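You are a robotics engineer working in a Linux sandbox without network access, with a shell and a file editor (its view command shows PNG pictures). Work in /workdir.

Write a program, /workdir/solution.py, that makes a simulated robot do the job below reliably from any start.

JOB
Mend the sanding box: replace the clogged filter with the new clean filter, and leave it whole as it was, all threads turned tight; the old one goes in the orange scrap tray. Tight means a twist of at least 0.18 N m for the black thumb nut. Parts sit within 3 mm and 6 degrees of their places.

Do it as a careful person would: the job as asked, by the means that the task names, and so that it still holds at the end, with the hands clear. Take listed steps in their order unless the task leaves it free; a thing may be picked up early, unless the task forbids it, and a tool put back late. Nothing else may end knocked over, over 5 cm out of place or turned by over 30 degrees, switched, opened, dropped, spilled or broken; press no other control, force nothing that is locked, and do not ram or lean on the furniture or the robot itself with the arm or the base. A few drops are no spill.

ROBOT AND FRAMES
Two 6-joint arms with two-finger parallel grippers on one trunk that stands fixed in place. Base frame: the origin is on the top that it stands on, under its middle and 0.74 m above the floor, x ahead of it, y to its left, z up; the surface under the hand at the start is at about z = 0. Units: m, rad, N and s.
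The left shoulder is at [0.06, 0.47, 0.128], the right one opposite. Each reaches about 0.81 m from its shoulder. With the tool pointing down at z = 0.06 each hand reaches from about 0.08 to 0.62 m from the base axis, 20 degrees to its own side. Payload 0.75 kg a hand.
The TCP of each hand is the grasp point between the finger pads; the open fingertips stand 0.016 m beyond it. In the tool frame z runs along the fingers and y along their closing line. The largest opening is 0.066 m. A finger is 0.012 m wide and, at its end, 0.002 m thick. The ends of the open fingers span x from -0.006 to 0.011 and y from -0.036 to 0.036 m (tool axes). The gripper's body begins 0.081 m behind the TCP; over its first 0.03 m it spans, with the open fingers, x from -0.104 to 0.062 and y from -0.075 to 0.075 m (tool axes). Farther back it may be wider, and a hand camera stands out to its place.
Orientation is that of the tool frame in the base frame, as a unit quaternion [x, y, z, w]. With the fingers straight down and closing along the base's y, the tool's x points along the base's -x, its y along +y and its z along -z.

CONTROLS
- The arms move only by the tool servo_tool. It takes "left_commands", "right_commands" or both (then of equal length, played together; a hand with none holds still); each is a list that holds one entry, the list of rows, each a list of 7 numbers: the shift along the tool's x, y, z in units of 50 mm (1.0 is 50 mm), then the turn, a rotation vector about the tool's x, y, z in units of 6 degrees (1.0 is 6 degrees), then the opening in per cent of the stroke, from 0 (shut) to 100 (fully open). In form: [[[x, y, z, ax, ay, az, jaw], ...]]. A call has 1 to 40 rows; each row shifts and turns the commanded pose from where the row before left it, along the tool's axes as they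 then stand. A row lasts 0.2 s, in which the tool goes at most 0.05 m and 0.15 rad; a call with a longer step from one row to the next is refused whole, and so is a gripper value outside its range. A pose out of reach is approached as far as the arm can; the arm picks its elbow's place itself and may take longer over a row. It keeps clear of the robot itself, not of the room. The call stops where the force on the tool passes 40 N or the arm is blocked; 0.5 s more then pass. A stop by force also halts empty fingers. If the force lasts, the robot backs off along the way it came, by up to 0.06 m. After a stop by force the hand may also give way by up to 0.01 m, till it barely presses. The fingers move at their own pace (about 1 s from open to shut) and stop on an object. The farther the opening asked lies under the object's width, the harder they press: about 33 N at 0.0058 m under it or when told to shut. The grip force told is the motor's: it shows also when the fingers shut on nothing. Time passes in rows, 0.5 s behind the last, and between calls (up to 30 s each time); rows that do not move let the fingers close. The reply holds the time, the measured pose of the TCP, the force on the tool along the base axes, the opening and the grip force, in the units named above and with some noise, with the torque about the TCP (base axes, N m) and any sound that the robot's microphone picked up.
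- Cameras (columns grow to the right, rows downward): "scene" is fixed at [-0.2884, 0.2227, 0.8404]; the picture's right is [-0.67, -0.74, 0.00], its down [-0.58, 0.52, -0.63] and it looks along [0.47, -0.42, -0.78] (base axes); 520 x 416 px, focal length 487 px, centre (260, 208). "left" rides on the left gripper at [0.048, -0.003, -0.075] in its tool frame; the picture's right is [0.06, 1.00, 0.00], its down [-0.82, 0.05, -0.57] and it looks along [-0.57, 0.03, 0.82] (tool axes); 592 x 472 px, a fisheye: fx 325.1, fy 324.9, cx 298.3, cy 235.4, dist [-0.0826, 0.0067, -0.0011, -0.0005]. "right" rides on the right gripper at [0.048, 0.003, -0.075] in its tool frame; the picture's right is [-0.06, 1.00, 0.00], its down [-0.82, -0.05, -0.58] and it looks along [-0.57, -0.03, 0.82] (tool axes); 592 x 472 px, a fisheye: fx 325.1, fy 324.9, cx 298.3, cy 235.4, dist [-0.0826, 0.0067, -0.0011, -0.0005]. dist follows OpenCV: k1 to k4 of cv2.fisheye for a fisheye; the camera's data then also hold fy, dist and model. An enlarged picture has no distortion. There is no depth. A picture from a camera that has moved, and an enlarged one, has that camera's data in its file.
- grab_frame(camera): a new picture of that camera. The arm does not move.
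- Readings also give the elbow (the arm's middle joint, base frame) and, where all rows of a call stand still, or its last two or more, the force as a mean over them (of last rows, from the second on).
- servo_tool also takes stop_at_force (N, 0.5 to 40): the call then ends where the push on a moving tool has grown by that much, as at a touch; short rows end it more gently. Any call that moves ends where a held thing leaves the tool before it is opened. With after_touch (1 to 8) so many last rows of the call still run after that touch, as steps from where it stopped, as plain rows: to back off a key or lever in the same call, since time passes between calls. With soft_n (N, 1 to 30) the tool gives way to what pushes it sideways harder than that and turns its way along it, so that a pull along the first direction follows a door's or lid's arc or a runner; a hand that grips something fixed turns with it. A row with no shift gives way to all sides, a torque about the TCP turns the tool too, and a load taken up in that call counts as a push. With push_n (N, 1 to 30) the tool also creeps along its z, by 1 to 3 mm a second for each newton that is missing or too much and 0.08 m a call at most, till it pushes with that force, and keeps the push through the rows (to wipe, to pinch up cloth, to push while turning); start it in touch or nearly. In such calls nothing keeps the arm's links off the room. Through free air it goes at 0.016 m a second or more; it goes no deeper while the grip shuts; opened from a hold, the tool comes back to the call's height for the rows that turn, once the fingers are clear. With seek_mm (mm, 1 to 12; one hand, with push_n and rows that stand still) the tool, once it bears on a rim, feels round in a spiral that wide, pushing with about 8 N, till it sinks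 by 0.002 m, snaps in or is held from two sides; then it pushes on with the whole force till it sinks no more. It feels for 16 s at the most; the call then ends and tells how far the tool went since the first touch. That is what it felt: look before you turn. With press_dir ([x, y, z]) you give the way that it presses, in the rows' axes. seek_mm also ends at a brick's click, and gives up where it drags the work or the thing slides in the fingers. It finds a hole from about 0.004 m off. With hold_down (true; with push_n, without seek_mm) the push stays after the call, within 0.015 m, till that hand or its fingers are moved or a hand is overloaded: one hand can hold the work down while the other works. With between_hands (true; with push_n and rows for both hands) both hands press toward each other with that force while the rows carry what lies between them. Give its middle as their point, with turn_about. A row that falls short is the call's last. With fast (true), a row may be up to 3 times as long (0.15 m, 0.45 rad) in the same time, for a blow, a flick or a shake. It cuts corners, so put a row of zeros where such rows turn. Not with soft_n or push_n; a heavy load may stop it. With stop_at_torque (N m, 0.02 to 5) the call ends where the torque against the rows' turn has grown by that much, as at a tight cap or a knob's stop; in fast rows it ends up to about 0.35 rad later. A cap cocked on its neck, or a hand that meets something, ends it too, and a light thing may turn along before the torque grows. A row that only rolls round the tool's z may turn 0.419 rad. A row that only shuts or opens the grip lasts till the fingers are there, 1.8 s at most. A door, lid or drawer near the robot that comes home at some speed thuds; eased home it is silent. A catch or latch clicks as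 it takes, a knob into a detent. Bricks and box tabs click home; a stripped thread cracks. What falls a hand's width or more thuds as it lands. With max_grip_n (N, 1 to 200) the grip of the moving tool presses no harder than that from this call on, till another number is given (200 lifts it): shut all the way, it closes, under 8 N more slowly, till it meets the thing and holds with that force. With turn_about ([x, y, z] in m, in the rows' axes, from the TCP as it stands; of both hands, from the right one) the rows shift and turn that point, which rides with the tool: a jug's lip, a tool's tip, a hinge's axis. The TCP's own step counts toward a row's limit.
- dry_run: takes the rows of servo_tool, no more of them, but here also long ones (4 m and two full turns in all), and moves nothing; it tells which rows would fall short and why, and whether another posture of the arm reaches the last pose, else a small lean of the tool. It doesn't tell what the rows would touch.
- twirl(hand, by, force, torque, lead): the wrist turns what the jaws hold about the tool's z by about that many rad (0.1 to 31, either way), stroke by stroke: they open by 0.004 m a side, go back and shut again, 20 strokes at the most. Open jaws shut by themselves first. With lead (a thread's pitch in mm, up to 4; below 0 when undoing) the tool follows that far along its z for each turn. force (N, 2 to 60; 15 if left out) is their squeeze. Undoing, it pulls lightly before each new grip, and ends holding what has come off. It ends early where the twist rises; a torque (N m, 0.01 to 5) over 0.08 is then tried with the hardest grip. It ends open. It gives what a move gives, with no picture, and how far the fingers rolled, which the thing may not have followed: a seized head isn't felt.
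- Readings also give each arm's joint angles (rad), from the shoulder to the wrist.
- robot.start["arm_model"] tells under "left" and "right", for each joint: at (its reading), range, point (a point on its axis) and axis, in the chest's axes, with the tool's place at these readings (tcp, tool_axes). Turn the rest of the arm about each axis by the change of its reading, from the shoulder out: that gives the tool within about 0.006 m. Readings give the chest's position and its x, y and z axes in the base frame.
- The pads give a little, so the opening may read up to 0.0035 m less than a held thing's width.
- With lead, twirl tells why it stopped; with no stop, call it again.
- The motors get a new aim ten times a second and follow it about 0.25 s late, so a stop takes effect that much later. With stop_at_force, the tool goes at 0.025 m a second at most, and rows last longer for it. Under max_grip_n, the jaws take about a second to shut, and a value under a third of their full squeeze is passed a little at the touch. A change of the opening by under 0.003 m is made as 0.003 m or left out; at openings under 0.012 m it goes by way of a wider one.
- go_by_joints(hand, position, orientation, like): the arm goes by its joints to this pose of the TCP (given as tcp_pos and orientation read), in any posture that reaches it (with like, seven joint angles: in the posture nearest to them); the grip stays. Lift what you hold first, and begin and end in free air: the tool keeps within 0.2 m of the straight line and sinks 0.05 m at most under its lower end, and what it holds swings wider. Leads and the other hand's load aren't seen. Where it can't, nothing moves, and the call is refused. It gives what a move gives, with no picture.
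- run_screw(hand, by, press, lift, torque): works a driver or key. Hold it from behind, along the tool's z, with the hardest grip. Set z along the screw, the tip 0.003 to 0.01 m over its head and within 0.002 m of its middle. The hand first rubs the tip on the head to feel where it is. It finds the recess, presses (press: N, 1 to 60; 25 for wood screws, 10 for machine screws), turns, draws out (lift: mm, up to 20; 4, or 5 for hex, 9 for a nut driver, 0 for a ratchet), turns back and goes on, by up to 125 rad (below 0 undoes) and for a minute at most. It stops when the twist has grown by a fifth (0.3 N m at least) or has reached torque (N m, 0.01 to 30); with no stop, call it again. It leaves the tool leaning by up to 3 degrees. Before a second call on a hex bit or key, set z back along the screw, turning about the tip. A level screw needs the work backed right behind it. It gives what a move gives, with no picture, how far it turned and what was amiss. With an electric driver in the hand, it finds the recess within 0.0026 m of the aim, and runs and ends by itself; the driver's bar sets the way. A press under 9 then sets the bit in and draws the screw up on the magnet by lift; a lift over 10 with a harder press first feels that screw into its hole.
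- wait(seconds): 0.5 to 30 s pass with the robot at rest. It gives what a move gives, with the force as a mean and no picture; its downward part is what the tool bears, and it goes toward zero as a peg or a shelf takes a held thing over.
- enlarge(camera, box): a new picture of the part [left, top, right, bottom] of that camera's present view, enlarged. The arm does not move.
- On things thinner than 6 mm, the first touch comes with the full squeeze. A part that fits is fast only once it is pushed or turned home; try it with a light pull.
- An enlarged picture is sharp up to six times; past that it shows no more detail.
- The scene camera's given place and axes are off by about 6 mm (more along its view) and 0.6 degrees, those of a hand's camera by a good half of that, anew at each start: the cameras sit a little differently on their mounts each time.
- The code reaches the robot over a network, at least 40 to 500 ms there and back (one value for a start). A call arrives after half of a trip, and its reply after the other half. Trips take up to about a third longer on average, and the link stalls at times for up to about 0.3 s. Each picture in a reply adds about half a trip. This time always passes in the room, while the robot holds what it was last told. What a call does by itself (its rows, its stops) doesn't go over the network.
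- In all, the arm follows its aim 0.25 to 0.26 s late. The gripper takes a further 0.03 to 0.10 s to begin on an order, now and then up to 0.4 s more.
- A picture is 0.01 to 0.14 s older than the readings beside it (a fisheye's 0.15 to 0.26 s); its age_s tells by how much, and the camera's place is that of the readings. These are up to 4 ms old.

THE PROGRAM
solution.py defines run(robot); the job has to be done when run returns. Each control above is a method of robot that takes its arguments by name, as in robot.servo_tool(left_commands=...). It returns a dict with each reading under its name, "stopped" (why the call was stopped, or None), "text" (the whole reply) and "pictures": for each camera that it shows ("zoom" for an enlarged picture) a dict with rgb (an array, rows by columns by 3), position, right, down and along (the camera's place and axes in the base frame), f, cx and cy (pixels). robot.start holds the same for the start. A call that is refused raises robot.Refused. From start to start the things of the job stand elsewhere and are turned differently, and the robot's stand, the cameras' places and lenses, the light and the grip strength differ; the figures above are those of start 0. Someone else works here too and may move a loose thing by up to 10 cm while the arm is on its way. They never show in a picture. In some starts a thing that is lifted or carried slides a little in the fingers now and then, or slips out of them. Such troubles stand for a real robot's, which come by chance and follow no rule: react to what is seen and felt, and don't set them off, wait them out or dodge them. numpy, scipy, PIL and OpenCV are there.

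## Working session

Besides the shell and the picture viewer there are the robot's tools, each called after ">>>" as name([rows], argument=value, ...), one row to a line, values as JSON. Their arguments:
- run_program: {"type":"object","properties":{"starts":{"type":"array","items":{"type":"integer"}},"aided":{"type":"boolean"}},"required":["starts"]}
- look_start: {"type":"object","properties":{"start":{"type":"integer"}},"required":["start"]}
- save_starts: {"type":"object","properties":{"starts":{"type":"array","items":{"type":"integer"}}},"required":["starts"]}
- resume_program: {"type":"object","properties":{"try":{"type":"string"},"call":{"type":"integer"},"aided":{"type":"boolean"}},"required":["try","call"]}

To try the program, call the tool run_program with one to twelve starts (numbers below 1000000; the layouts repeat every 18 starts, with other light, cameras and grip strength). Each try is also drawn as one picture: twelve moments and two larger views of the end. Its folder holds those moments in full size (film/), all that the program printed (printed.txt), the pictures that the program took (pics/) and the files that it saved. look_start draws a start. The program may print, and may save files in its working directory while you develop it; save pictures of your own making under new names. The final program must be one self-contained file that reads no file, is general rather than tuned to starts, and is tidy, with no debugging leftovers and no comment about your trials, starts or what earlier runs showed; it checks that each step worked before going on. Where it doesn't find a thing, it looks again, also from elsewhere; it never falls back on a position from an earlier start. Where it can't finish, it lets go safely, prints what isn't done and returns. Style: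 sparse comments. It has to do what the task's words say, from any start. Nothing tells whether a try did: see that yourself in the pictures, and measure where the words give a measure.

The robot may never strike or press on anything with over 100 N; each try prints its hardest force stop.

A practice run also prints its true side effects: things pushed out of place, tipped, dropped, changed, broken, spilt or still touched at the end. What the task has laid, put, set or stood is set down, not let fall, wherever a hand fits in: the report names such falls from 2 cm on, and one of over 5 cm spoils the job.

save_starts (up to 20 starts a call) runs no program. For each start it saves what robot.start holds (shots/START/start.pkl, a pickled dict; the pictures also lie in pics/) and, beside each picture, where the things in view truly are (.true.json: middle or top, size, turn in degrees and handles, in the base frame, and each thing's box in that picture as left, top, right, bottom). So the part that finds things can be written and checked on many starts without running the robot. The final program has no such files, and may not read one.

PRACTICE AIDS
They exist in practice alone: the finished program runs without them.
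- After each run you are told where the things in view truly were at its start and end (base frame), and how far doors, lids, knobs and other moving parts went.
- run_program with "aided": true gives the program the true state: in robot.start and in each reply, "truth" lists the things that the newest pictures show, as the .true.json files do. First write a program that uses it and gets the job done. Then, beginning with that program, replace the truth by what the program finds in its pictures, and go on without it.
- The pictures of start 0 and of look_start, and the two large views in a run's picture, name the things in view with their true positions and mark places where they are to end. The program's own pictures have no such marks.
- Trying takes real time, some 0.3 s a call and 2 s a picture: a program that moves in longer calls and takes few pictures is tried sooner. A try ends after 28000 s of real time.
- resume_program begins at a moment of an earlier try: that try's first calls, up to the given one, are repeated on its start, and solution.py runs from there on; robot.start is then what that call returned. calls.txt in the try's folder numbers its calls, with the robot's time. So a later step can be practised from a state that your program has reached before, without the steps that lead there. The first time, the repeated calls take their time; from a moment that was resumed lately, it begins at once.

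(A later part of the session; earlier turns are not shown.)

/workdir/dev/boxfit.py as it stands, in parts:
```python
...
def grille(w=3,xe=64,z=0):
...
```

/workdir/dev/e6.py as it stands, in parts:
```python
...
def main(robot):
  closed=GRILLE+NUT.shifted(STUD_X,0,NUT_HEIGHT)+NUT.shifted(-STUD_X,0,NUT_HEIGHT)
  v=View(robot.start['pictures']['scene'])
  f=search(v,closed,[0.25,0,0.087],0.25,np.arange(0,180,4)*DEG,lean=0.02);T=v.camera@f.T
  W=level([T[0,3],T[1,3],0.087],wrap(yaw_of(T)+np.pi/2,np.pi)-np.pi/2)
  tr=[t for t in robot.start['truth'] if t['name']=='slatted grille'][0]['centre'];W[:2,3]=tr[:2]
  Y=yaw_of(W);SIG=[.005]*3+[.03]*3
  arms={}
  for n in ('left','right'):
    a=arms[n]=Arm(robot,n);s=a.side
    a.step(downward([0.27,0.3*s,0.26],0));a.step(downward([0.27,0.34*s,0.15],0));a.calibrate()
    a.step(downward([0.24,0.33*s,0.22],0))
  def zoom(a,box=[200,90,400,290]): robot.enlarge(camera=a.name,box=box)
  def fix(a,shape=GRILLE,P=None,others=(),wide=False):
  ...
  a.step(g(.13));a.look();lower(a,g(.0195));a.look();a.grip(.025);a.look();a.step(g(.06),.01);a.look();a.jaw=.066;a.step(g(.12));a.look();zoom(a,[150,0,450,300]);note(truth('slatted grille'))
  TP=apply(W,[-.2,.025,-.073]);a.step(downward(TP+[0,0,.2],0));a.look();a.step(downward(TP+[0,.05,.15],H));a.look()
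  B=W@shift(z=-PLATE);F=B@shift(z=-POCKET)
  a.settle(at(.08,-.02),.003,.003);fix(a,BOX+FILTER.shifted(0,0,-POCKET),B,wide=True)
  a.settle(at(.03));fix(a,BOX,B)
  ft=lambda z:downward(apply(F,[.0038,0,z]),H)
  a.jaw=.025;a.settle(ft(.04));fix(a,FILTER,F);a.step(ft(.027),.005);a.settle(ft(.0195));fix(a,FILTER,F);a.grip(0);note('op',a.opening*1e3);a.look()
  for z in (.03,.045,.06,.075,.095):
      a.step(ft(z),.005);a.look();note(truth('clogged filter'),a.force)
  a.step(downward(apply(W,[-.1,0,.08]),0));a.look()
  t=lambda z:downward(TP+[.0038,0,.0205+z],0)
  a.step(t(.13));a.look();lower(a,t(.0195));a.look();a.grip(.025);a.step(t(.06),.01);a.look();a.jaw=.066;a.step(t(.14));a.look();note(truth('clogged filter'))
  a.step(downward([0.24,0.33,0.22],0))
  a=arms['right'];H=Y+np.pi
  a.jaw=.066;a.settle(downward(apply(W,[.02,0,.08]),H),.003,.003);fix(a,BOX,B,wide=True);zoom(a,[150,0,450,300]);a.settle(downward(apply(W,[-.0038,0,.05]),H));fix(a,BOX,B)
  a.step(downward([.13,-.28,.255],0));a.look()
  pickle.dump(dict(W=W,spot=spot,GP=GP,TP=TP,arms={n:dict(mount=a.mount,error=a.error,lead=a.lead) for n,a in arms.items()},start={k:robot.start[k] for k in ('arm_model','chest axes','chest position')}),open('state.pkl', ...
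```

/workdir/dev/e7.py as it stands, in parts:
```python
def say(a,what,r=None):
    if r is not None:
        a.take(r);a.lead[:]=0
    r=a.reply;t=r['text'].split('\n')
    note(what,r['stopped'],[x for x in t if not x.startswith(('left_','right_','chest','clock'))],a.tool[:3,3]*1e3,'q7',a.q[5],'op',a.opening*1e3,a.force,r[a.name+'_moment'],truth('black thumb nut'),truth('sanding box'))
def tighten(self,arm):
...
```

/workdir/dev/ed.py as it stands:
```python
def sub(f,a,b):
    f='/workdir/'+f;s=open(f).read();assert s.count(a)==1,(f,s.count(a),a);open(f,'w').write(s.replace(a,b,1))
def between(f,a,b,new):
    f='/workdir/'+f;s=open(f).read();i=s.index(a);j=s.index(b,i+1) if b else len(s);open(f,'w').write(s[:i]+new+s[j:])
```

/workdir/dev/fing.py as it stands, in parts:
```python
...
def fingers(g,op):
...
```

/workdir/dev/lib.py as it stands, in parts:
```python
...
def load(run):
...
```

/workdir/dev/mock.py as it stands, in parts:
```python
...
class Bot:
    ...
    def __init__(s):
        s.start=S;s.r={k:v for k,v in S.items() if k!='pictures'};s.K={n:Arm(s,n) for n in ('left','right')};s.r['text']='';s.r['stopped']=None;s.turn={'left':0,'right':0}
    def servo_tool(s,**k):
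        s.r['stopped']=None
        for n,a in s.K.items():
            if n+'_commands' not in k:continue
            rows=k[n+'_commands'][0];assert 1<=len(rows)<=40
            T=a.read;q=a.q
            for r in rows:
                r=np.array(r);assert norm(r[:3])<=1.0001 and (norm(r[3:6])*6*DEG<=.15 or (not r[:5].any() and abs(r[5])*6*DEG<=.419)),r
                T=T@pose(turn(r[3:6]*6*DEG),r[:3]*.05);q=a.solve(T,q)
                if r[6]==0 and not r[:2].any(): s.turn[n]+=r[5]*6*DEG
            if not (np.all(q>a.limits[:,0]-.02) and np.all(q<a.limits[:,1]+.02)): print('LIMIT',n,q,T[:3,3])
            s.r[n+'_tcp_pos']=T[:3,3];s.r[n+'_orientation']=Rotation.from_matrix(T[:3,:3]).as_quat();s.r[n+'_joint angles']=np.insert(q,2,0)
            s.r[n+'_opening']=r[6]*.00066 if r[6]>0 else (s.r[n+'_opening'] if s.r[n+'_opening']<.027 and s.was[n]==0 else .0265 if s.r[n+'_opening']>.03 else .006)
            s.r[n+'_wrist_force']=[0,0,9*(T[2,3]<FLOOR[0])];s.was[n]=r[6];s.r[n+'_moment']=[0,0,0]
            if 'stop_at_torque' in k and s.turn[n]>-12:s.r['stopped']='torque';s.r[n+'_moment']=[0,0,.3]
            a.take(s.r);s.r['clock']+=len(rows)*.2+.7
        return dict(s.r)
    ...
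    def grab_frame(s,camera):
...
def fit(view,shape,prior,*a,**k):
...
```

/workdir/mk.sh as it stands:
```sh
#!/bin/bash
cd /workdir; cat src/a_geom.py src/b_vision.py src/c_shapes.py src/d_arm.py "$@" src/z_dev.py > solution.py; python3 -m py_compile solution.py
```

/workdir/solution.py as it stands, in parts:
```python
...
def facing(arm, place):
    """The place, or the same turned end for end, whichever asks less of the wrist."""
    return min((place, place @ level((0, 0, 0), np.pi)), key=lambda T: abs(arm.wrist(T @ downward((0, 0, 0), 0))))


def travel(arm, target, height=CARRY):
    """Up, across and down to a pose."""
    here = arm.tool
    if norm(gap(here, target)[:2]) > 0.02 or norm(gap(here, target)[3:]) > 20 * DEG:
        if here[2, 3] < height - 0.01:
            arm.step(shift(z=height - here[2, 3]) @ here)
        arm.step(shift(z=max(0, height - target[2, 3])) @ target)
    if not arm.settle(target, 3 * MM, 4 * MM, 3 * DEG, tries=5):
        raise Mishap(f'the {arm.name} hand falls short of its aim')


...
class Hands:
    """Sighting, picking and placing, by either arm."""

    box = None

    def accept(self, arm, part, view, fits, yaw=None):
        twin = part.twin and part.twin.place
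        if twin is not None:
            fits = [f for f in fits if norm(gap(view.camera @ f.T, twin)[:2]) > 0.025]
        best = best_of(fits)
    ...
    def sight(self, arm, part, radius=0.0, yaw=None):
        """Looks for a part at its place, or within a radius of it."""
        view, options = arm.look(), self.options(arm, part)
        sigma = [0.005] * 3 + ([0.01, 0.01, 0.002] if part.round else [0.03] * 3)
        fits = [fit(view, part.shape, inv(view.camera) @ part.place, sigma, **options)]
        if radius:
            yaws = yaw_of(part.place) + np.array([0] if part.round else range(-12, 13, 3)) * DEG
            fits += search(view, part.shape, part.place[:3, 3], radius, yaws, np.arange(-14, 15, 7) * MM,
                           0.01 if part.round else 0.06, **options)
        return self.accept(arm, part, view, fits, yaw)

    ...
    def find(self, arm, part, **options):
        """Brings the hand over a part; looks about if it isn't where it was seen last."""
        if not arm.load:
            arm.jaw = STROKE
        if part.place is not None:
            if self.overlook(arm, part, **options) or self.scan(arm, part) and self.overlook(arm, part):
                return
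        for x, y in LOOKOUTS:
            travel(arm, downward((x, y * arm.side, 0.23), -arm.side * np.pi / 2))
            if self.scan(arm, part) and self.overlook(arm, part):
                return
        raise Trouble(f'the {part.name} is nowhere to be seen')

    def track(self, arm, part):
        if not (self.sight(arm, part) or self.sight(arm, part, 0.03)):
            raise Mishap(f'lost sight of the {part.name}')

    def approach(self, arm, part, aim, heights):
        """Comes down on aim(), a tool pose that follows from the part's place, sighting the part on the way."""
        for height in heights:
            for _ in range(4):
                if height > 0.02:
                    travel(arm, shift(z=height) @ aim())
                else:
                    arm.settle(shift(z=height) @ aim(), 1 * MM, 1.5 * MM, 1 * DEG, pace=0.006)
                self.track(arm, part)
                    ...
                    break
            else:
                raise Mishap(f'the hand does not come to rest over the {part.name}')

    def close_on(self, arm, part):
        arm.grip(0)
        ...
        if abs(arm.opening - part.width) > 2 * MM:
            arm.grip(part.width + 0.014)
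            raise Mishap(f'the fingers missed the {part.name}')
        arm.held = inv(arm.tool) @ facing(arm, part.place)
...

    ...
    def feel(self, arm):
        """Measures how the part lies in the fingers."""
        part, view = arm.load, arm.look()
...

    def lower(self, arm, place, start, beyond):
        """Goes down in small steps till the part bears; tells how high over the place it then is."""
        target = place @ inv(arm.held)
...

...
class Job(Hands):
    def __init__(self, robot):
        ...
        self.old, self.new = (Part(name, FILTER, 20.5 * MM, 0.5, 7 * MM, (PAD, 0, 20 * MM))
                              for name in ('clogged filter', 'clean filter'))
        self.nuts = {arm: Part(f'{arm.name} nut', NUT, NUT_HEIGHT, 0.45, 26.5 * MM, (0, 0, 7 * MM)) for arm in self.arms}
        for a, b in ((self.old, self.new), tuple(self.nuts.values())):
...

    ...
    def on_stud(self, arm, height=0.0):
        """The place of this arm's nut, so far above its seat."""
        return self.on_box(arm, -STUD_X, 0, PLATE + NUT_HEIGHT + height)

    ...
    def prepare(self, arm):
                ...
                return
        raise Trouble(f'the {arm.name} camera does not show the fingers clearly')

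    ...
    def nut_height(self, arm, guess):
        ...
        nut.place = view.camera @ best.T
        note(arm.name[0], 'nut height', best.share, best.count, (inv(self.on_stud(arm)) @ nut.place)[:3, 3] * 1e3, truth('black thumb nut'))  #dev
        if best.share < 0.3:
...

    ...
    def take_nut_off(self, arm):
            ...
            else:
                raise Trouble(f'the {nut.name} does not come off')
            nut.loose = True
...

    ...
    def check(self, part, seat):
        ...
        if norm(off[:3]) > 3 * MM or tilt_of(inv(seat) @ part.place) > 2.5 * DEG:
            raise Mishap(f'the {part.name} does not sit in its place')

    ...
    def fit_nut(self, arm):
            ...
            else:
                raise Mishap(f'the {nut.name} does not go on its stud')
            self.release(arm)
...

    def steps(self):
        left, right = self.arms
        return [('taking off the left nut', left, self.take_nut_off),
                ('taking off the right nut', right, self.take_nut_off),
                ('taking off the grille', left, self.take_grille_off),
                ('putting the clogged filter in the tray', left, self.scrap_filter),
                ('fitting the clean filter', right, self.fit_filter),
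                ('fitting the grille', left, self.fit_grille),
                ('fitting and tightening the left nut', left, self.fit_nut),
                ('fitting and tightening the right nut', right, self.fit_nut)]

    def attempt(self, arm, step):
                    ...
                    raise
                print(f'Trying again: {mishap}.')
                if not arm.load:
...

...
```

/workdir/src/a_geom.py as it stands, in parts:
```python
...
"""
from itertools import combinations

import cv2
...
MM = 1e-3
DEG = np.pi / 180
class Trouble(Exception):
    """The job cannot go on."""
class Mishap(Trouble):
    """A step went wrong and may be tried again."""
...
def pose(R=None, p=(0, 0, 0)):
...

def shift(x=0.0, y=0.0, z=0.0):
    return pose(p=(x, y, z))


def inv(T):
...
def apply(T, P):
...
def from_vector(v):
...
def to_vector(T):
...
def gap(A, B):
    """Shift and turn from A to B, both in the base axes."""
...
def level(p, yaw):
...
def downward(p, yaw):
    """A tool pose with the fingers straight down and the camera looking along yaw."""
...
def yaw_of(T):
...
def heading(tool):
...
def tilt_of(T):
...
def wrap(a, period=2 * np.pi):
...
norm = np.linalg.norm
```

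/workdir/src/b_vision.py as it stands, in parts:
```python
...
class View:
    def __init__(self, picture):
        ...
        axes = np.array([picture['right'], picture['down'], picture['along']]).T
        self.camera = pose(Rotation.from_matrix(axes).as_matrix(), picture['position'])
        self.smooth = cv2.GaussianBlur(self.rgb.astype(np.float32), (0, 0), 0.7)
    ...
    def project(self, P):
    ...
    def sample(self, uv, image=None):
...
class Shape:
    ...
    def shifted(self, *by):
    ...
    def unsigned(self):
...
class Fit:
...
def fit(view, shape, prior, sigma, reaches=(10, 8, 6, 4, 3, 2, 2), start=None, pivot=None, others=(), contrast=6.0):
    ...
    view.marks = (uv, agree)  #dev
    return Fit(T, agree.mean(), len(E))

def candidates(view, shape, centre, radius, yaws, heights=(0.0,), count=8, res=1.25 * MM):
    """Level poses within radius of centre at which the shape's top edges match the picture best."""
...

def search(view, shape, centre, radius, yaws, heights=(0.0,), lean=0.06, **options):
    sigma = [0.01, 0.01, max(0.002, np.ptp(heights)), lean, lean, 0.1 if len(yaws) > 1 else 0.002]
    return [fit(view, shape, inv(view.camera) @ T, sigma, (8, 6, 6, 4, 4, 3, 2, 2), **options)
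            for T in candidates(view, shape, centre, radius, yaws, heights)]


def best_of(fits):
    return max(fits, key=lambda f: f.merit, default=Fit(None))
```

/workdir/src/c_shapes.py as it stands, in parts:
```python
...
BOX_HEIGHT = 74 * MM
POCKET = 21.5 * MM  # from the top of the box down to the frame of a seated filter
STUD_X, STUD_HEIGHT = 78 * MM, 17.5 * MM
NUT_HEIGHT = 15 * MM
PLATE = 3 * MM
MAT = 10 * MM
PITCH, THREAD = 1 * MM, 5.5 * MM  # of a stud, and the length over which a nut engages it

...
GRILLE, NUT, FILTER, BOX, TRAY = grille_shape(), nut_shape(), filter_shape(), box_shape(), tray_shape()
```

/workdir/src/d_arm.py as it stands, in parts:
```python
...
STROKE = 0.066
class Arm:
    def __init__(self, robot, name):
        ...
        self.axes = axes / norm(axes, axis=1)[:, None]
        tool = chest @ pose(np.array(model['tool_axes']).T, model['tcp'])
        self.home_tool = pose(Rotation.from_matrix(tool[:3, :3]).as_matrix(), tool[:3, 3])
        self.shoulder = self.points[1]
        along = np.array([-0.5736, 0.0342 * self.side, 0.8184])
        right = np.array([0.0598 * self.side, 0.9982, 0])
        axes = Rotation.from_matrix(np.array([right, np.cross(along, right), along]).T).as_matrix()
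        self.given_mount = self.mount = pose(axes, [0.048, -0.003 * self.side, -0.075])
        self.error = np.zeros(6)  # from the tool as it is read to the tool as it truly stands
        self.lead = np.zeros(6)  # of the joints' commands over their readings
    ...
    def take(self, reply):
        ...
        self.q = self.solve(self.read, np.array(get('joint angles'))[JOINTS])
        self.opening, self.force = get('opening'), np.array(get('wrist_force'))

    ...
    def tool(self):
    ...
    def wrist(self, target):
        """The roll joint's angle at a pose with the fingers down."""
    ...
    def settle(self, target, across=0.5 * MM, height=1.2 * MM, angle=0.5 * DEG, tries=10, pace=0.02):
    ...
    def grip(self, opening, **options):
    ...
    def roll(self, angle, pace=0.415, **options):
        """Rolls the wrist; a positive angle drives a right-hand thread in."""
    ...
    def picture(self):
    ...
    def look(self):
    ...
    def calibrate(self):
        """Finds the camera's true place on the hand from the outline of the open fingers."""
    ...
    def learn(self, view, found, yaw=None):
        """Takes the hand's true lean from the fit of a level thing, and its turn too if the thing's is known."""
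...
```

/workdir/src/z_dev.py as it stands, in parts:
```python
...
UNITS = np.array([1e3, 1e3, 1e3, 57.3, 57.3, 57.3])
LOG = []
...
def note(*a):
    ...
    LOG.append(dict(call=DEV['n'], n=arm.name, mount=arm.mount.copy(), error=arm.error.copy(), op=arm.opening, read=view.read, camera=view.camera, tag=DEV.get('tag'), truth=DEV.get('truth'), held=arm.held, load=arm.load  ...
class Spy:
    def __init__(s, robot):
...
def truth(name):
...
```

View /tmp/m.png

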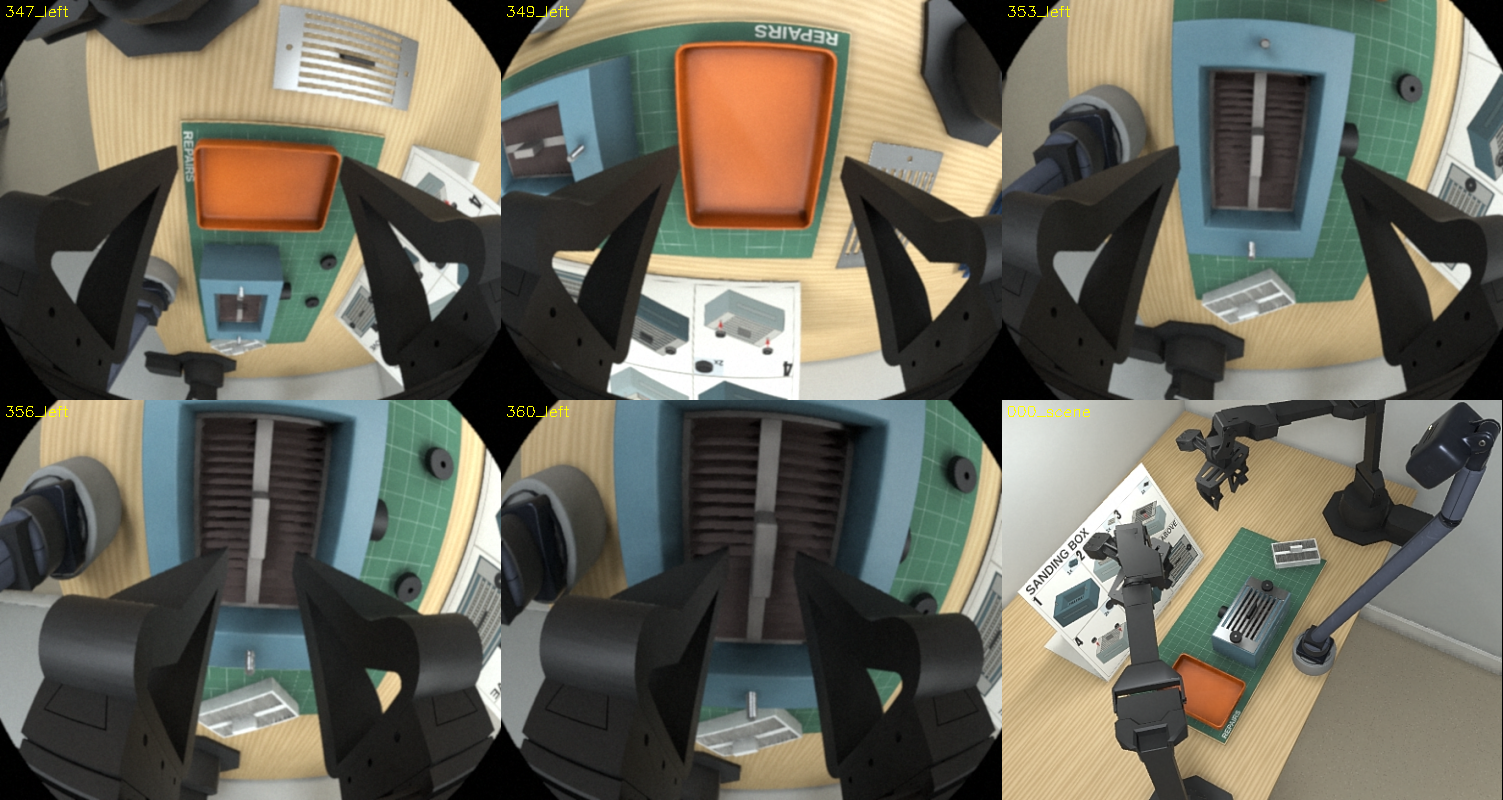

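```bash
cd /workdir; cp src/e_job.py dev/e_job_old.py; cat > /tmp/p.py <<'E'
exec(open('/workdir/dev/ed.py').read())
sub('src/a_geom.py','''def shift(x=0.0''','''def squared(T):
    return pose(Rotation.from_matrix(T[:3, :3]).as_matrix(), T[:3, 3])


def shift(x=0.0''')
sub('src/b_vision.py',"self.camera = pose(Rotation.from_matrix(axes).as_matrix(), picture['position'])","self.camera = squared(pose(axes, picture['position']))")
sub('src/b_vision.py',"return Fit(T, agree.mean(), len(E))","return Fit(squared(T), agree.mean(), len(E))")
between('src/b_vision.py','def search(','def best_of','''def search(view, shape, centre, radius, yaws, heights=(0.0,), lean=0.06, **options):
    sigma = [0.01, 0.01, 0.01 if len(heights) > 1 else 0.002, lean, lean, 0.1 if len(yaws) > 1 else 0.002]
    fits = [fit(view, shape, inv(view.camera) @ T, sigma, (8, 6, 6, 4, 4, 3, 2, 2), **options)
            for T in candidates(view, shape, centre, radius, yaws, heights)]
    return [f for f in fits if f.count > 0.4 * len(shape.edges)
            and abs((view.camera @ f.T)[2, 3] - centre[2]) < 18 * MM]


''')
sub('src/c_shapes.py','1 * MM, 5.5 * MM','1 * MM, 6 * MM')
sub('src/d_arm.py','''        tool = chest @ pose(np.array(model['tool_axes']).T, model['tcp'])
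        self.home_tool = pose(Rotation.from_matrix(tool[:3, :3]).as_matrix(), tool[:3, 3])
''','''        self.home_tool = squared(chest @ pose(np.array(model['tool_axes']).T, model['tcp']))
''')
sub('src/d_arm.py','''        axes = Rotation.from_matrix(np.array([right, np.cross(along, right), along]).T).as_matrix()
        self.given_mount = self.mount = pose(axes, [0.048, -0.003 * self.side, -0.075])
''','''        axes = np.array([right, np.cross(along, right), along]).T
        self.given_mount = self.mount = squared(pose(axes, [0.048, -0.003 * self.side, -0.0745]))
''')
sub('src/d_arm.py',"self.opening, self.force = get('opening'), np.array(get('wrist_force'))","self.opening, self.force, self.twist = get('opening'), np.array(get('wrist_force')), get('moment')[2]")
E
python3 /tmp/p.py
cat > src/e_job.py <<'E'


# ---------------------------------------------------------------- finding and handling parts

CARRY = 0.16  # height of the TCP at which a part in the hand clears the box
TAB = (3.8 * MM, 0, 22 * MM)  # where the TCP stands when the pads hold a tab by its middle
CONTACT = 5.5  # N of upward force that friction alone doesn't give
FLOORS = np.array([5, 42, 60, 88]) * MM  # table or mat, bottom of the pocket, filter, top of the box
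LOOKOUTS = [(0.16, 0.34), (0.16, 0.22), (0.27, 0.34), (0.27, 0.18), (0.16, 0.1), (0.27, 0.02), (0.16, -0.04),
            (0.3, 0.46)]
NUDGES = np.array([(0, 0, 0), (3, 0, 0), (-3, 0, 0), (0, 3, 0), (0, -3, 0), (0, 6, 0), (0, -6, 0), (0, 0, 4),
                   (0, 0, -4)]) * MM
FINE = np.arange(-4, 5, 2) * MM


class Part:
    def __init__(self, name, shape, height, width=0.0, grasp=(0, 0, 0), spots=()):
        self.name, self.shape = name, shape
        self.height = height  # of its origin over its foot
        self.width = width  # opening at which the fingers hold it
        self.grasp = downward(grasp, 0)
        self.spots = list(spots)  # where it may be parked: x and y from the box, and the height of the floor
        self.round = shape is NUT
        self.least = 0.45 if self.round else 0.5  # share of its edges that a sighting has to confirm
        self.contrast = 3.0 if self.round else 6.0
        self.place = self.twin = None
        self.loose, self.raised = False, 0.0  # of a nut: off its stud, or so far above its seat


def facing(arm, place):
    """The place, or the same turned end for end, whichever asks less of the wrist."""
    return min((place, place @ level((0, 0, 0), np.pi)), key=lambda T: abs(arm.wrist(T @ downward((0, 0, 0), 0))))


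def travel(arm, target, height=CARRY):
    """Up, across and down to a pose."""
    here = arm.tool
    if norm(gap(here, target)[:2]) > 0.02 or norm(gap(here, target)[3:]) > 20 * DEG:
        if here[2, 3] < height - 0.01:
            arm.step(shift(z=height - here[2, 3]) @ here)
        arm.step(shift(z=max(0, height - target[2, 3])) @ target)
    if not arm.settle(target, 3 * MM, 4 * MM, 3 * DEG, tries=6):
        raise Mishap(f'the {arm.name} hand falls short of its aim')


def rest(arm):
    travel(arm, downward((0.24, 0.33 * arm.side, 0.22), 0), 0.19)


class Hands:
    """Sighting, picking and placing, by either arm."""

    box = None

    def accept(self, arm, part, view, fits, yaw=None):
        twin = part.twin and part.twin.place
        if twin is not None:
            fits = [f for f in fits if norm(gap(view.camera @ f.T, twin)[:2]) > 0.025]
        best = best_of(fits)
        seen(arm, part, view, best)  #dev
        if best.share < part.least or best.count < 50:
            return False
        if part is self.box:
            if yaw is not None:
                off = wrap(yaw - yaw_of(view.camera @ best.T), np.pi)
                yaw = yaw_of(view.camera @ best.T) + off if abs(off) < 8 * DEG else None
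            arm.learn(view, best, yaw)
        part.place = view.camera @ best.T
        return True

    def options(self, arm, part):
        return dict(contrast=part.contrast, others=[(arm.load.shape, inv(arm.mount) @ arm.held)] if arm.load else [])

    def sight(self, arm, part, radius=0.0, yaw=None):
        """Looks for a part at its place, or within a radius of it."""
        view, options = arm.look(), self.options(arm, part)
        prior = inv(view.camera) @ part.place
        sigma = [0.005] * 3 + ([0.01, 0.01, 0.002] if part.round else [0.03] * 3)
        fits = [fit(view, part.shape, prior, sigma, start=prior @ shift(*d), **options) for d in NUDGES]
        if part.round:
            fits += [fit(view, NUT, prior, sigma, (4, 3, 2, 2), prior @ shift(x, y), **options)
                     for x in FINE for y in FINE]
        if radius:
            yaws = yaw_of(part.place) + np.array([0] if part.round else range(-12, 13, 3)) * DEG
            fits += search(view, part.shape, part.place[:3, 3], radius, yaws, np.arange(-14, 15, 7) * MM,
                           0.01 if part.round else 0.06, **options)
        return self.accept(arm, part, view, fits, yaw)

    def scan(self, arm, part):
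        """Looks for a part all over the camera's view, at each height at which it may lie."""
        view, options = arm.look(), self.options(arm, part)
        yaws = [-arm.side * np.pi / 2] if part.round else np.arange(0, 180, 4) * DEG
        fits = []
        for floor in FLOORS if part.width else FLOORS[:1]:
            centre = np.r_[apply(arm.tool, (-0.03, 0, 0))[:2], floor + part.height]
            fits += search(view, part.shape, centre, 0.2, yaws, (-5 * MM, 5 * MM), 0.01 if part.round else 0.06,
                           **options)
        return self.accept(arm, part, view, fits)

    def overlook(self, arm, part, **options):
        place = facing(arm, part.place)
        aside = 0.13 if arm.load and not arm.load.round else 0  # so that the load doesn't hide the part
        x, y, z = min((apply(place, (-0.03, s * aside, 0.11)) for s in (1, -1)),
                      key=lambda p: norm(p[:2] - (0.24, 0.33 * arm.side)))
        travel(arm, downward((x, y, max(z, CARRY)), yaw_of(place)))
        return self.sight(arm, part, 0.05, **options)

    def find(self, arm, part, **options):
        """Brings the hand over a part; looks about if it isn't where it was seen last."""
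        if not arm.load:
            arm.jaw = STROKE
        if part.place is not None:
            if self.overlook(arm, part, **options) or self.scan(arm, part) and self.overlook(arm, part):
                return
        for x, y in LOOKOUTS:
            travel(arm, downward((x, y * arm.side, 0.23), -arm.side * np.pi / 2))
            if self.scan(arm, part) and self.overlook(arm, part):
                return
        raise Trouble(f'the {part.name} is nowhere to be seen')

    def track(self, arm, part):
        if not (self.sight(arm, part) or self.sight(arm, part, 0.03)):
            raise Mishap(f'lost sight of the {part.name}')

    def approach(self, arm, part, aim, heights):
        """Comes down on aim(), a tool pose that follows from the part's place, sighting the part on the way."""
        for height in heights:
            for _ in range(5):
                if height > 0.02:
                    travel(arm, shift(z=height) @ aim())
                else:
                    arm.settle(shift(z=height) @ aim(), 1 * MM, 1.5 * MM, 1 * DEG, pace=0.006)
                self.track(arm, part)
                if all(np.less(arm.off(shift(z=height) @ aim()), (max(1.5 * MM, height / 8), 6 * MM, 3 * DEG))):
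                    break
            else:
                raise Mishap(f'the hand does not come to rest over the {part.name}')

    def close_on(self, arm, part):
        arm.grip(0)
        if abs(arm.opening - part.width) > 2 * MM:
            raise Mishap(f'the fingers missed the {part.name}')

    def hold(self, arm, part):
        note(arm.name[0], 'grips', part.name, arm.opening * 1e3, to_vector(inv(facing(arm, part.place) @ part.grasp) @ arm.tool) * UNITS)  #dev
        arm.held = inv(arm.tool) @ facing(arm, part.place)
        arm.held[1, 3] = 0
        arm.load = part

    def lift(self, arm, by):
        start = arm.tool
        for height in np.linspace(0, by, int(abs(by) / 0.012) + 2)[1:]:
            arm.step(shift(z=height) @ start, 0.005)

    def pick(self, arm, part):
        if arm.load:
            return
        self.find(arm, part)
        arm.jaw = part.width + 0.018
        self.approach(arm, part, lambda: facing(arm, part.place) @ part.grasp, (0.045, 0.018, 0))
        self.close_on(arm, part)
        self.hold(arm, part)
        self.lift(arm, 0.045)

    def feel(self, arm):
        """Measures how the part lies in the fingers."""
        part, view = arm.load, arm.look()
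        prior = inv(arm.mount) @ arm.held
        if part.round:
            sigma, reaches = [0.003, 0.001, 0.003, 0.01, 0.03, 0.002], (4, 3, 2, 2)
            starts = [prior @ shift(x, 0, z) for x in FINE for z in np.arange(-8, 5, 2) * MM]
        else:
            sigma, reaches = [0.003, 0.001, 0.003, 0.03, 0.06, 0.03], (10, 8, 6, 4, 3, 2, 2)
            starts = [prior @ from_vector(np.array([x, 0, z, 0, pitch, 0])) for x in FINE[::2] for z in FINE[::2]
                      for pitch in (0, -0.08, 0.08)]
        best = best_of(fit(view, part.shape, prior, sigma, reaches, T, contrast=part.contrast) for T in starts)
        note(arm.name[0], 'feels', part.name, best.share, best.count, to_vector(part.grasp @ arm.mount @ best.T) * UNITS)  #dev
        if best.share > 0.75 * part.least:
            arm.held = arm.mount @ best.T

    def lower(self, arm, place, start, beyond=8 * MM):
        """Goes down in small steps till the part bears; tells how high over the place it then is."""
        target = place @ inv(arm.held)
        if gap(target, arm.tool)[2] > start + 8 * MM:
            arm.step(shift(z=start + 4 * MM) @ target, 0.005, stop_at_force=12)
        arm.settle(shift(z=start) @ target, 0.7 * MM, 2 * MM, 0.4 * DEG, pace=0.004)
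        for height in np.arange(start - 1.5 * MM, -beyond, -1.5 * MM):
            arm.step(shift(z=height) @ target, 0.004, free=False)
            if arm.force[2] > CONTACT:
                break
        else:
            raise Mishap(f'nothing bears the {arm.load.name}')
        left = gap(target, arm.tool)[2]
        note(arm.name[0], 'lowered', arm.load.name, gap(target, arm.tool) * UNITS, 'aim', height * 1e3, arm.force, truth(dict(nut='black thumb nut', grille='slatted grille').get(arm.load.name.split()[-1], arm.load.name)))  #dev
        arm.step(arm.tool, free=False)
        return left

    def release(self, arm):
        part, arm.load = arm.load, None
        part.place = arm.tool @ arm.held
        for _ in range(4):
            arm.grip(part.width + 0.014)
            if arm.opening > arm.jaw - 2 * MM:
                break
            arm.step(shift(z=2 * MM) @ arm.tool)
        return part

    def withdraw(self, arm):
        part = self.release(arm)
        self.lift(arm, 0.04)
        self.track(arm, part)

    def set_down(self, arm, place):
        place = facing(arm, place)
        travel(arm, shift(z=0.05) @ place @ inv(arm.held))
        self.feel(arm)
        if self.lower(arm, place, 12 * MM, 20 * MM) > 9 * MM:
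            raise Mishap(f'something lies under the {arm.load.name}')
        self.withdraw(arm)

    def park(self, arm):
        """Sets the part down beside the box, each time at the next of its spots."""
        part = arm.load
        x, y, floor = part.spots[0]
        part.spots = part.spots[1:] + part.spots[:1]
        spot = [*(self.box.place[:2, 3] + (x, y)), floor + part.height]
        self.set_down(arm, level(spot, np.pi / 2 if part.round else 0))


# ---------------------------------------------------------------- the job

SWING = 2.7  # how far the wrist rolls either way in a stroke
TWIST = 0.36  # N m read at the wrist: the 0.18 asked for, the joint's friction and a margin
SPIRAL = np.array([(0, 0)] + [(r * np.cos(a), r * np.sin(a)) for r, n in ((1.3, 6), (2.6, 10))
                              for a in np.arange(n) * 2 * np.pi / n]) * MM
COVERED = GRILLE.shifted(0, 0, PLATE)


class Job(Hands):
    def __init__(self, robot):
        self.robot = robot
        self.left, self.right = self.arms = Arm(robot, 'left'), Arm(robot, 'right')
        self.box = Part('box', COVERED, BOX_HEIGHT)
        self.tray = Part('tray', TRAY, 25 * MM)
        self.grille = Part('grille', GRILLE.unsigned(), PLATE, 5.3 * MM, TAB, [(0.11, 0.37, 0), (0.14, 0.43, 0)])
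        self.old = Part('clogged filter', FILTER, 20.5 * MM, 7 * MM, TAB, [(0.11, 0.22, MAT), (0.14, 0.43, 0)])
        self.new = Part('clean filter', FILTER, 20.5 * MM, 7 * MM, TAB, [(0.03, -0.21, MAT), (0.11, -0.37, 0)])
        self.nuts = {arm: Part(f'{arm.name} nut', NUT, NUT_HEIGHT, 26.5 * MM, (0, 0, 7 * MM),
                               [(0.14, y * arm.side, MAT) for y in (0.06, 0.025, 0.095)]) for arm in self.arms}
        for a, b in ((self.old, self.new), tuple(self.nuts.values())):
            a.twin, b.twin = b, a
        self.yaw = None

    def on_box(self, arm, x, y, z):
        return facing(arm, self.box.place) @ shift(x, y, z)

    def on_stud(self, arm, height=0.0):
        """The place of this arm's nut, so far above its seat."""
        return self.on_box(arm, -STUD_X, 0, PLATE + NUT_HEIGHT + height)

    def prepare(self, arm):
        for y in (0.34, 0.42, 0.28):
            arm.jaw = STROKE
            arm.step(downward((0.27, 0.3 * arm.side, 0.26), 0))
            arm.step(downward((0.27, y * arm.side, 0.15), 0))
            if arm.calibrate():
                return
        raise Trouble(f'the {arm.name} camera does not show the fingers clearly')

    def spot_box(self):
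        view = View(self.robot.grab_frame(camera='scene')['pictures']['scene'])
        closed = GRILLE + NUT.shifted(STUD_X, 0, NUT_HEIGHT) + NUT.shifted(-STUD_X, 0, NUT_HEIGHT)
        best = best_of(search(view, closed, (0.25, 0, MAT + BOX_HEIGHT + PLATE), 0.25, np.arange(0, 180, 4) * DEG,
                              lean=0.02))
        if best.share > 0.5:
            seen = view.camera @ best.T
            note('scene', best.share, seen[:3, 3] * 1e3, yaw_of(seen) / DEG)  #dev
            self.yaw = yaw_of(seen)
            self.box.place = level((*seen[:2, 3], MAT + BOX_HEIGHT), self.yaw)

    def reach_stud(self, arm):
        nut = self.nuts[arm]
        self.find(arm, self.box, yaw=self.yaw)
        for other in self.arms:
            if not self.nuts[other].loose:
                self.nuts[other].place = self.on_stud(other)
        arm.jaw = nut.width + 0.014
        self.approach(arm, self.box, lambda: self.on_stud(arm, nut.raised) @ nut.grasp, (0.03, 0.014))
        arm.step(self.on_stud(arm, nut.raised + 4 * MM) @ nut.grasp, 0.005)

    def seize(self, arm, angle):
        """Winds the open hand back to an angle of the wrist and takes the nut on its stud."""
        nut = self.nuts[arm]
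        arm.grip(nut.width + 0.011)
        arm.roll(arm.side * arm.q[5] - angle)
        self.track(arm, self.box)
        centre = apply(self.on_stud(arm, np.clip(nut.raised, 0, THREAD)), nut.grasp[:3, 3])
        arm.settle(downward(centre, heading(arm.tool)), 1 * MM, 1.5 * MM, 0.8 * DEG, pace=0.006)
        self.close_on(arm, nut)

    def stroke(self, arm, way, **options):
        """Turns the nut as far as the wrist goes: way is 1 to tighten, -1 to undo."""
        nut = self.nuts[arm]
        self.seize(arm, way * SWING)
        if way > 0:
            arm.step(shift(z=-1.5 * MM) @ arm.tool, free=False)
        turned = arm.roll(2 * way * SWING, **options)
        nut.raised -= PITCH * turned / (2 * np.pi)
        note(arm.name[0], 'stroke', nut.raised * 1e3, turned, arm.opening * 1e3, (inv(self.on_stud(arm)) @ arm.tool)[:3, 3] * 1e3, arm.force, arm.twist, truth('black thumb nut'))  #dev

    def gauge(self, arm):
        """Measures how far the nut stands above its seat, with the open hand around it."""
        nut = self.nuts[arm]
        guess = np.clip(nut.raised, 0, THREAD)
        arm.grip(nut.width + 0.011)
        arm.roll(arm.side * (arm.q[5] - arm.wrist(self.on_stud(arm) @ nut.grasp)))
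        for _ in range(3):
            arm.settle(self.on_stud(arm, guess) @ nut.grasp, 1 * MM, 2 * MM, 1 * DEG, pace=0.006)
            self.track(arm, self.box)
            view = arm.look()
            prior = inv(view.camera) @ self.on_stud(arm, guess)
            best = best_of(fit(view, NUT, prior, [0.4 * MM, 0.4 * MM, 4 * MM, 0.01, 0.01, 0.002], (4, 3, 2, 2),
                               prior @ shift(0, y * MM, z * MM - guess), contrast=nut.contrast)
                           for y in (-1, 0, 1) for z in range(-1, 11))
            off = (inv(self.on_stud(arm)) @ view.camera @ best.T)[:3, 3]
            note(arm.name[0], 'nut height', best.share, best.count, off * 1e3, truth('black thumb nut'))  #dev
            if best.share > 0.35 and norm(off[:2]) < 2 * MM:
                nut.place, nut.raised = view.camera @ best.T, off[2]
                return
            guess += 2 * MM
        raise Mishap(f'the {nut.name} is not to be seen on its stud')

    def comes_off(self, arm):
        """Pulls lightly at a nut that has risen to the end of its thread."""
        nut = self.nuts[arm]
        self.gauge(arm)
        if nut.raised < THREAD - 1.5 * PITCH:
            return False
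        arm.settle(self.on_stud(arm, nut.raised) @ nut.grasp, 1 * MM, 1.2 * MM, pace=0.006)
        self.close_on(arm, nut)
        start, before = arm.tool, gap(self.box.place, arm.tool)[2]
        for rise in (2 * MM, 4 * MM, 6 * MM):
            arm.step(shift(z=rise) @ start, 0.004, free=False)
            if arm.force[2] < -9:
                break
        nut.place = arm.tool @ inv(start) @ nut.place
        self.track(arm, self.box)
        note(arm.name[0], 'pull', (gap(self.box.place, arm.tool)[2] - before) * 1e3, arm.force)  #dev
        if gap(self.box.place, arm.tool)[2] - before > 2 * MM:
            return True
        arm.step(start, 0.004, free=False)
        nut.raised = THREAD - PITCH
        return False

    def take_nut_off(self, arm):
        nut = self.nuts[arm]
        if not nut.loose:
            self.reach_stud(arm)
            for _ in range(24):
                self.stroke(arm, -1)
                if nut.raised > THREAD + PITCH / 2 and self.comes_off(arm):
                    break
            else:
                raise Trouble(f'the {nut.name} does not come off')
            nut.loose = True
            self.hold(arm, nut)
            self.lift(arm, 0.016)
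        self.pick(arm, nut)
        self.park(arm)

    def take_grille_off(self, arm):
        if self.box.shape is COVERED and not arm.load:
            self.find(arm, self.box)
            self.grille.place = self.on_box(arm, 0, 0, PLATE)
        try:
            self.pick(arm, self.grille)
        finally:
            if arm.load or self.grille.place[2, 3] < BOX_HEIGHT:
                self.box.shape = BOX
        self.park(arm)

    def scrap_filter(self, arm):
        inside = lambda: facing(arm, self.tray.place) @ shift(z=-0.5 * MM)
        if self.old.place is None:
            self.find(arm, self.tray)
            self.find(arm, self.box)
            self.old.place = self.on_box(arm, 0, 0, -POCKET)
        self.pick(arm, self.old)
        self.find(arm, self.tray)
        self.set_down(arm, inside())
        self.track(arm, self.tray)
        self.check(self.old, inside(), 0.025, 6 * DEG)

    def check(self, part, seat, within=3 * MM, lean=2.5 * DEG):
        off = gap(seat, part.place)
        note('check', part.name, off[:3] * 1e3, tilt_of(inv(seat) @ part.place) / DEG, wrap(yaw_of(part.place) - yaw_of(seat), np.pi) / DEG)  #dev
        if norm(off[:3]) > within or tilt_of(inv(seat) @ part.place) > lean:
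            raise Mishap(f'the {part.name} does not sit in its place')

    def install(self, arm, part, seat, clear, offsets):
        """Fits a part that hides the box when held: the empty hand first sights the box from where it will let go."""
        if arm.load or part.place is not None and norm(gap(part.place, self.box.place)[:2]) < 0.12:
            self.pick(arm, part)
            self.park(arm)
        self.find(arm, self.box)
        self.approach(arm, self.box, lambda: seat() @ part.grasp, (clear + 0.02, clear))
        self.pick(arm, part)
        travel(arm, shift(z=clear + 0.025) @ seat() @ inv(arm.held))
        self.feel(arm)
        for x, y in offsets:
            self.lower(arm, seat() @ shift(x, y), clear)
            self.feel(arm)
            ends = apply(inv(seat()) @ arm.tool @ arm.held, [(-0.06, 0, 0), (0.06, 0, 0)])
            note('ends', ends.ravel() * 1e3)  #dev
            if ends[:, 2].max() < 4 * MM:
                return self.withdraw(arm)
            self.lift(arm, clear + 3 * MM - ends[:, 2].min())
            self.feel(arm)
        raise Mishap(f'the {part.name} does not go into its place')

    def fit_filter(self, arm):
        seat = lambda: self.on_box(arm, 0, 0, -POCKET)
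        self.install(arm, self.new, seat, POCKET + self.new.height + 4 * MM, 2 * SPIRAL[:7])
        self.track(arm, self.box)
        self.check(self.new, seat())

    def fit_grille(self, arm):
        seat = lambda: self.on_box(arm, 0, 0, PLATE)
        self.install(arm, self.grille, seat, STUD_HEIGHT + 4 * MM, SPIRAL)
        self.check(self.grille, seat())
        self.box.shape = COVERED

    def tighten(self, arm):
        nut = self.nuts[arm]
        self.gauge(arm)
        for _ in range(24):
            self.stroke(arm, 1, pace=0.14, stop_at_torque=0.15)
            stopped = arm.reply['stopped']
            if stopped or nut.raised < -1.5 * PITCH:
                self.gauge(arm)
                if stopped and nut.raised < 1.5 * PITCH:
                    break
                if stopped:  # jammed above its seat
                    self.stroke(arm, -1)
        else:
            raise Trouble(f'the {nut.name} does not run down its thread')
        self.seize(arm, 1.0)
        for _ in range(20):
            arm.roll(0.04)
            note(arm.name[0], 'twist', arm.twist, truth('black thumb nut'))  #dev
            if arm.twist > TWIST:
                return arm.grip(nut.width + 0.014)
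        raise Mishap(f'the {nut.name} does not get tight')

    def fit_nut(self, arm):
        nut = self.nuts[arm]
        if nut.loose:
            seat = lambda: self.on_stud(arm, THREAD)
            self.pick(arm, nut)
            self.feel(arm)
            self.find(arm, self.box)
            travel(arm, shift(z=0.035) @ seat() @ inv(arm.held), 0.145)
            for x, y in [(0, 0), (0, 0), *SPIRAL]:
                self.feel(arm)
                self.approach(arm, self.box, lambda: seat() @ inv(arm.held), (0.016,))
                if self.lower(arm, seat() @ shift(x, y), 12 * MM) < 4 * MM:
                    break
                self.lift(arm, 0.006)
            else:
                raise Mishap(f'the {nut.name} does not go on its stud')
            self.release(arm)
            nut.loose, nut.raised = False, THREAD
        else:
            self.reach_stud(arm)
        self.tighten(arm)
        self.lift(arm, 0.03)

    def steps(self):
        left, right = self.arms
        return [('taking off the left nut', left, self.take_nut_off),
                ('taking off the right nut', right, self.take_nut_off),
                ('taking off the grille', left, self.take_grille_off),
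                ('putting the clogged filter in the tray', left, self.scrap_filter),
                ('fitting the clean filter', right, self.fit_filter),
                ('fitting the grille', left, self.fit_grille),
                ('fitting and tightening the left nut', left, self.fit_nut),
                ('fitting and tightening the right nut', right, self.fit_nut)]

    def back_off(self, arm):
        if not arm.load:
            arm.grip(min(STROKE, max(arm.jaw, arm.opening + 0.012)))
        self.lift(arm, 0.03)

    def attempt(self, arm, step):
        for left in range(5, -1, -1):
            try:
                return step(arm)
            except Mishap as mishap:
                note('MISHAP', mishap)  #dev
                if not left:
                    raise
                print(f'Trying again: {mishap}.')
            with suppress(Mishap):
                self.back_off(arm)

    def work(self, steps):
        """Does the steps, striking each from the list once it is done."""
        for arm in self.arms:
            self.attempt(arm, self.prepare)
            self.attempt(arm, rest)
        self.spot_box()
        while steps:
            _, arm, step = steps[0]
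            note('=====', _)  #dev
            self.attempt(arm, step)
            steps.pop(0)
            if not steps or steps[0][1] is not arm:
                self.attempt(arm, rest)

    def give_up(self):
        for arm in self.arms:
            with suppress(Trouble, self.robot.Refused):
                self.back_off(arm)
            with suppress(Trouble, self.robot.Refused):
                self.attempt(arm, lambda arm: arm.load and self.park(arm))
            with suppress(Trouble, self.robot.Refused):
                rest(arm)


def main(robot):
    job = Job(robot)
    steps = job.steps()
    try:
        job.work(steps)
    except (Trouble, robot.Refused) as trouble:
        note('GIVE UP', trouble)  #dev
        print(f'Stopping: {trouble}.')
        job.give_up()
    print('Not done: ' + ', '.join(step[0] for step in steps) + '.' if steps else 'The sanding box is mended.')
E
python3 - <<'E'
exec(open('/workdir/dev/ed.py').read())
sub('src/a_geom.py','from itertools import combinations\n','from contextlib import suppress\nfrom itertools import combinations\n')
sub('src/z_dev.py','class Spy:','''def seen(arm, part, view, best):
    LOG[-1].update(part=part.name, prior=part.place, covered=part.shape is COVERED)
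    if best.T is None: return note(arm.name[0], 'sees no', part.name)
    W = view.camera @ best.T; extra = []
    LOG[-1].update(found=W, share=best.share)
    if part.shape is FILTER:
        g = lambda P: np.median(view.sample(view.project(apply(best.T, np.array(P) * MM))[None])[0], 0)
        extra = ['tone', g([(x, y, -2) for x in range(-45, 46, 2) for y in (-22, -16, 16, 22)]).round(), g([(x, 0, 0) for x in (-45, -40, -35, 35, 40, 45)]).round()]
    note(arm.name[0], 'sees', part.name, best.share, best.count, W[:3, 3] * 1e3, yaw_of(W) / DEG, 'tilt', tilt_of(W) / DEG, 'err', arm.error[3:] / DEG, *extra)
class Spy:''')
E
./mk.sh src/e_job.py; time python3 dev/mock.py
```

```text
11 15 ===== taking off the left nut
98 137 ===== taking off the right nut
185 259 ===== taking off the grille
220 301 ===== putting the clogged filter in the tray
267 360 ===== fitting the clean filter
339 441 ===== fitting the grille
390 501 ===== fitting and tightening the left nut
496 652 MISHAP the left nut does not get tight
548 706 MISHAP the left nut does not get tight
600 760 MISHAP the left nut does not get tight
652 813 MISHAP the left nut does not get tight
704 867 MISHAP the left nut does not get tight
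756 921 MISHAP the left nut does not get tight
756 921 GIVE UP the left nut does not get tight
Trying again: the left nut does not get tight.
Trying again: the left nut does not get tight.
Trying again: the left nut does not get tight.
Trying again: the left nut does not get tight.
Trying again: the left nut does not get tight.
Stopping: the left nut does not get tight.
Not done: fitting and tightening the left nut, fitting and tightening the right nut.
real	0m34.791s
user	0m34.687s
sys	0m0.194s
```

```bash
cd /workdir; sed -i "s/s.r\[n+'_moment'\]=\[0,0,0\]/s.r[n+'_moment']=[0,0,.4]/" dev/mock.py; python3 dev/mock.py | tail -3
```

```text
483 645 ===== fitting and tightening the right nut
569 779 r twist 0.4 []
The sanding box is mended.
```

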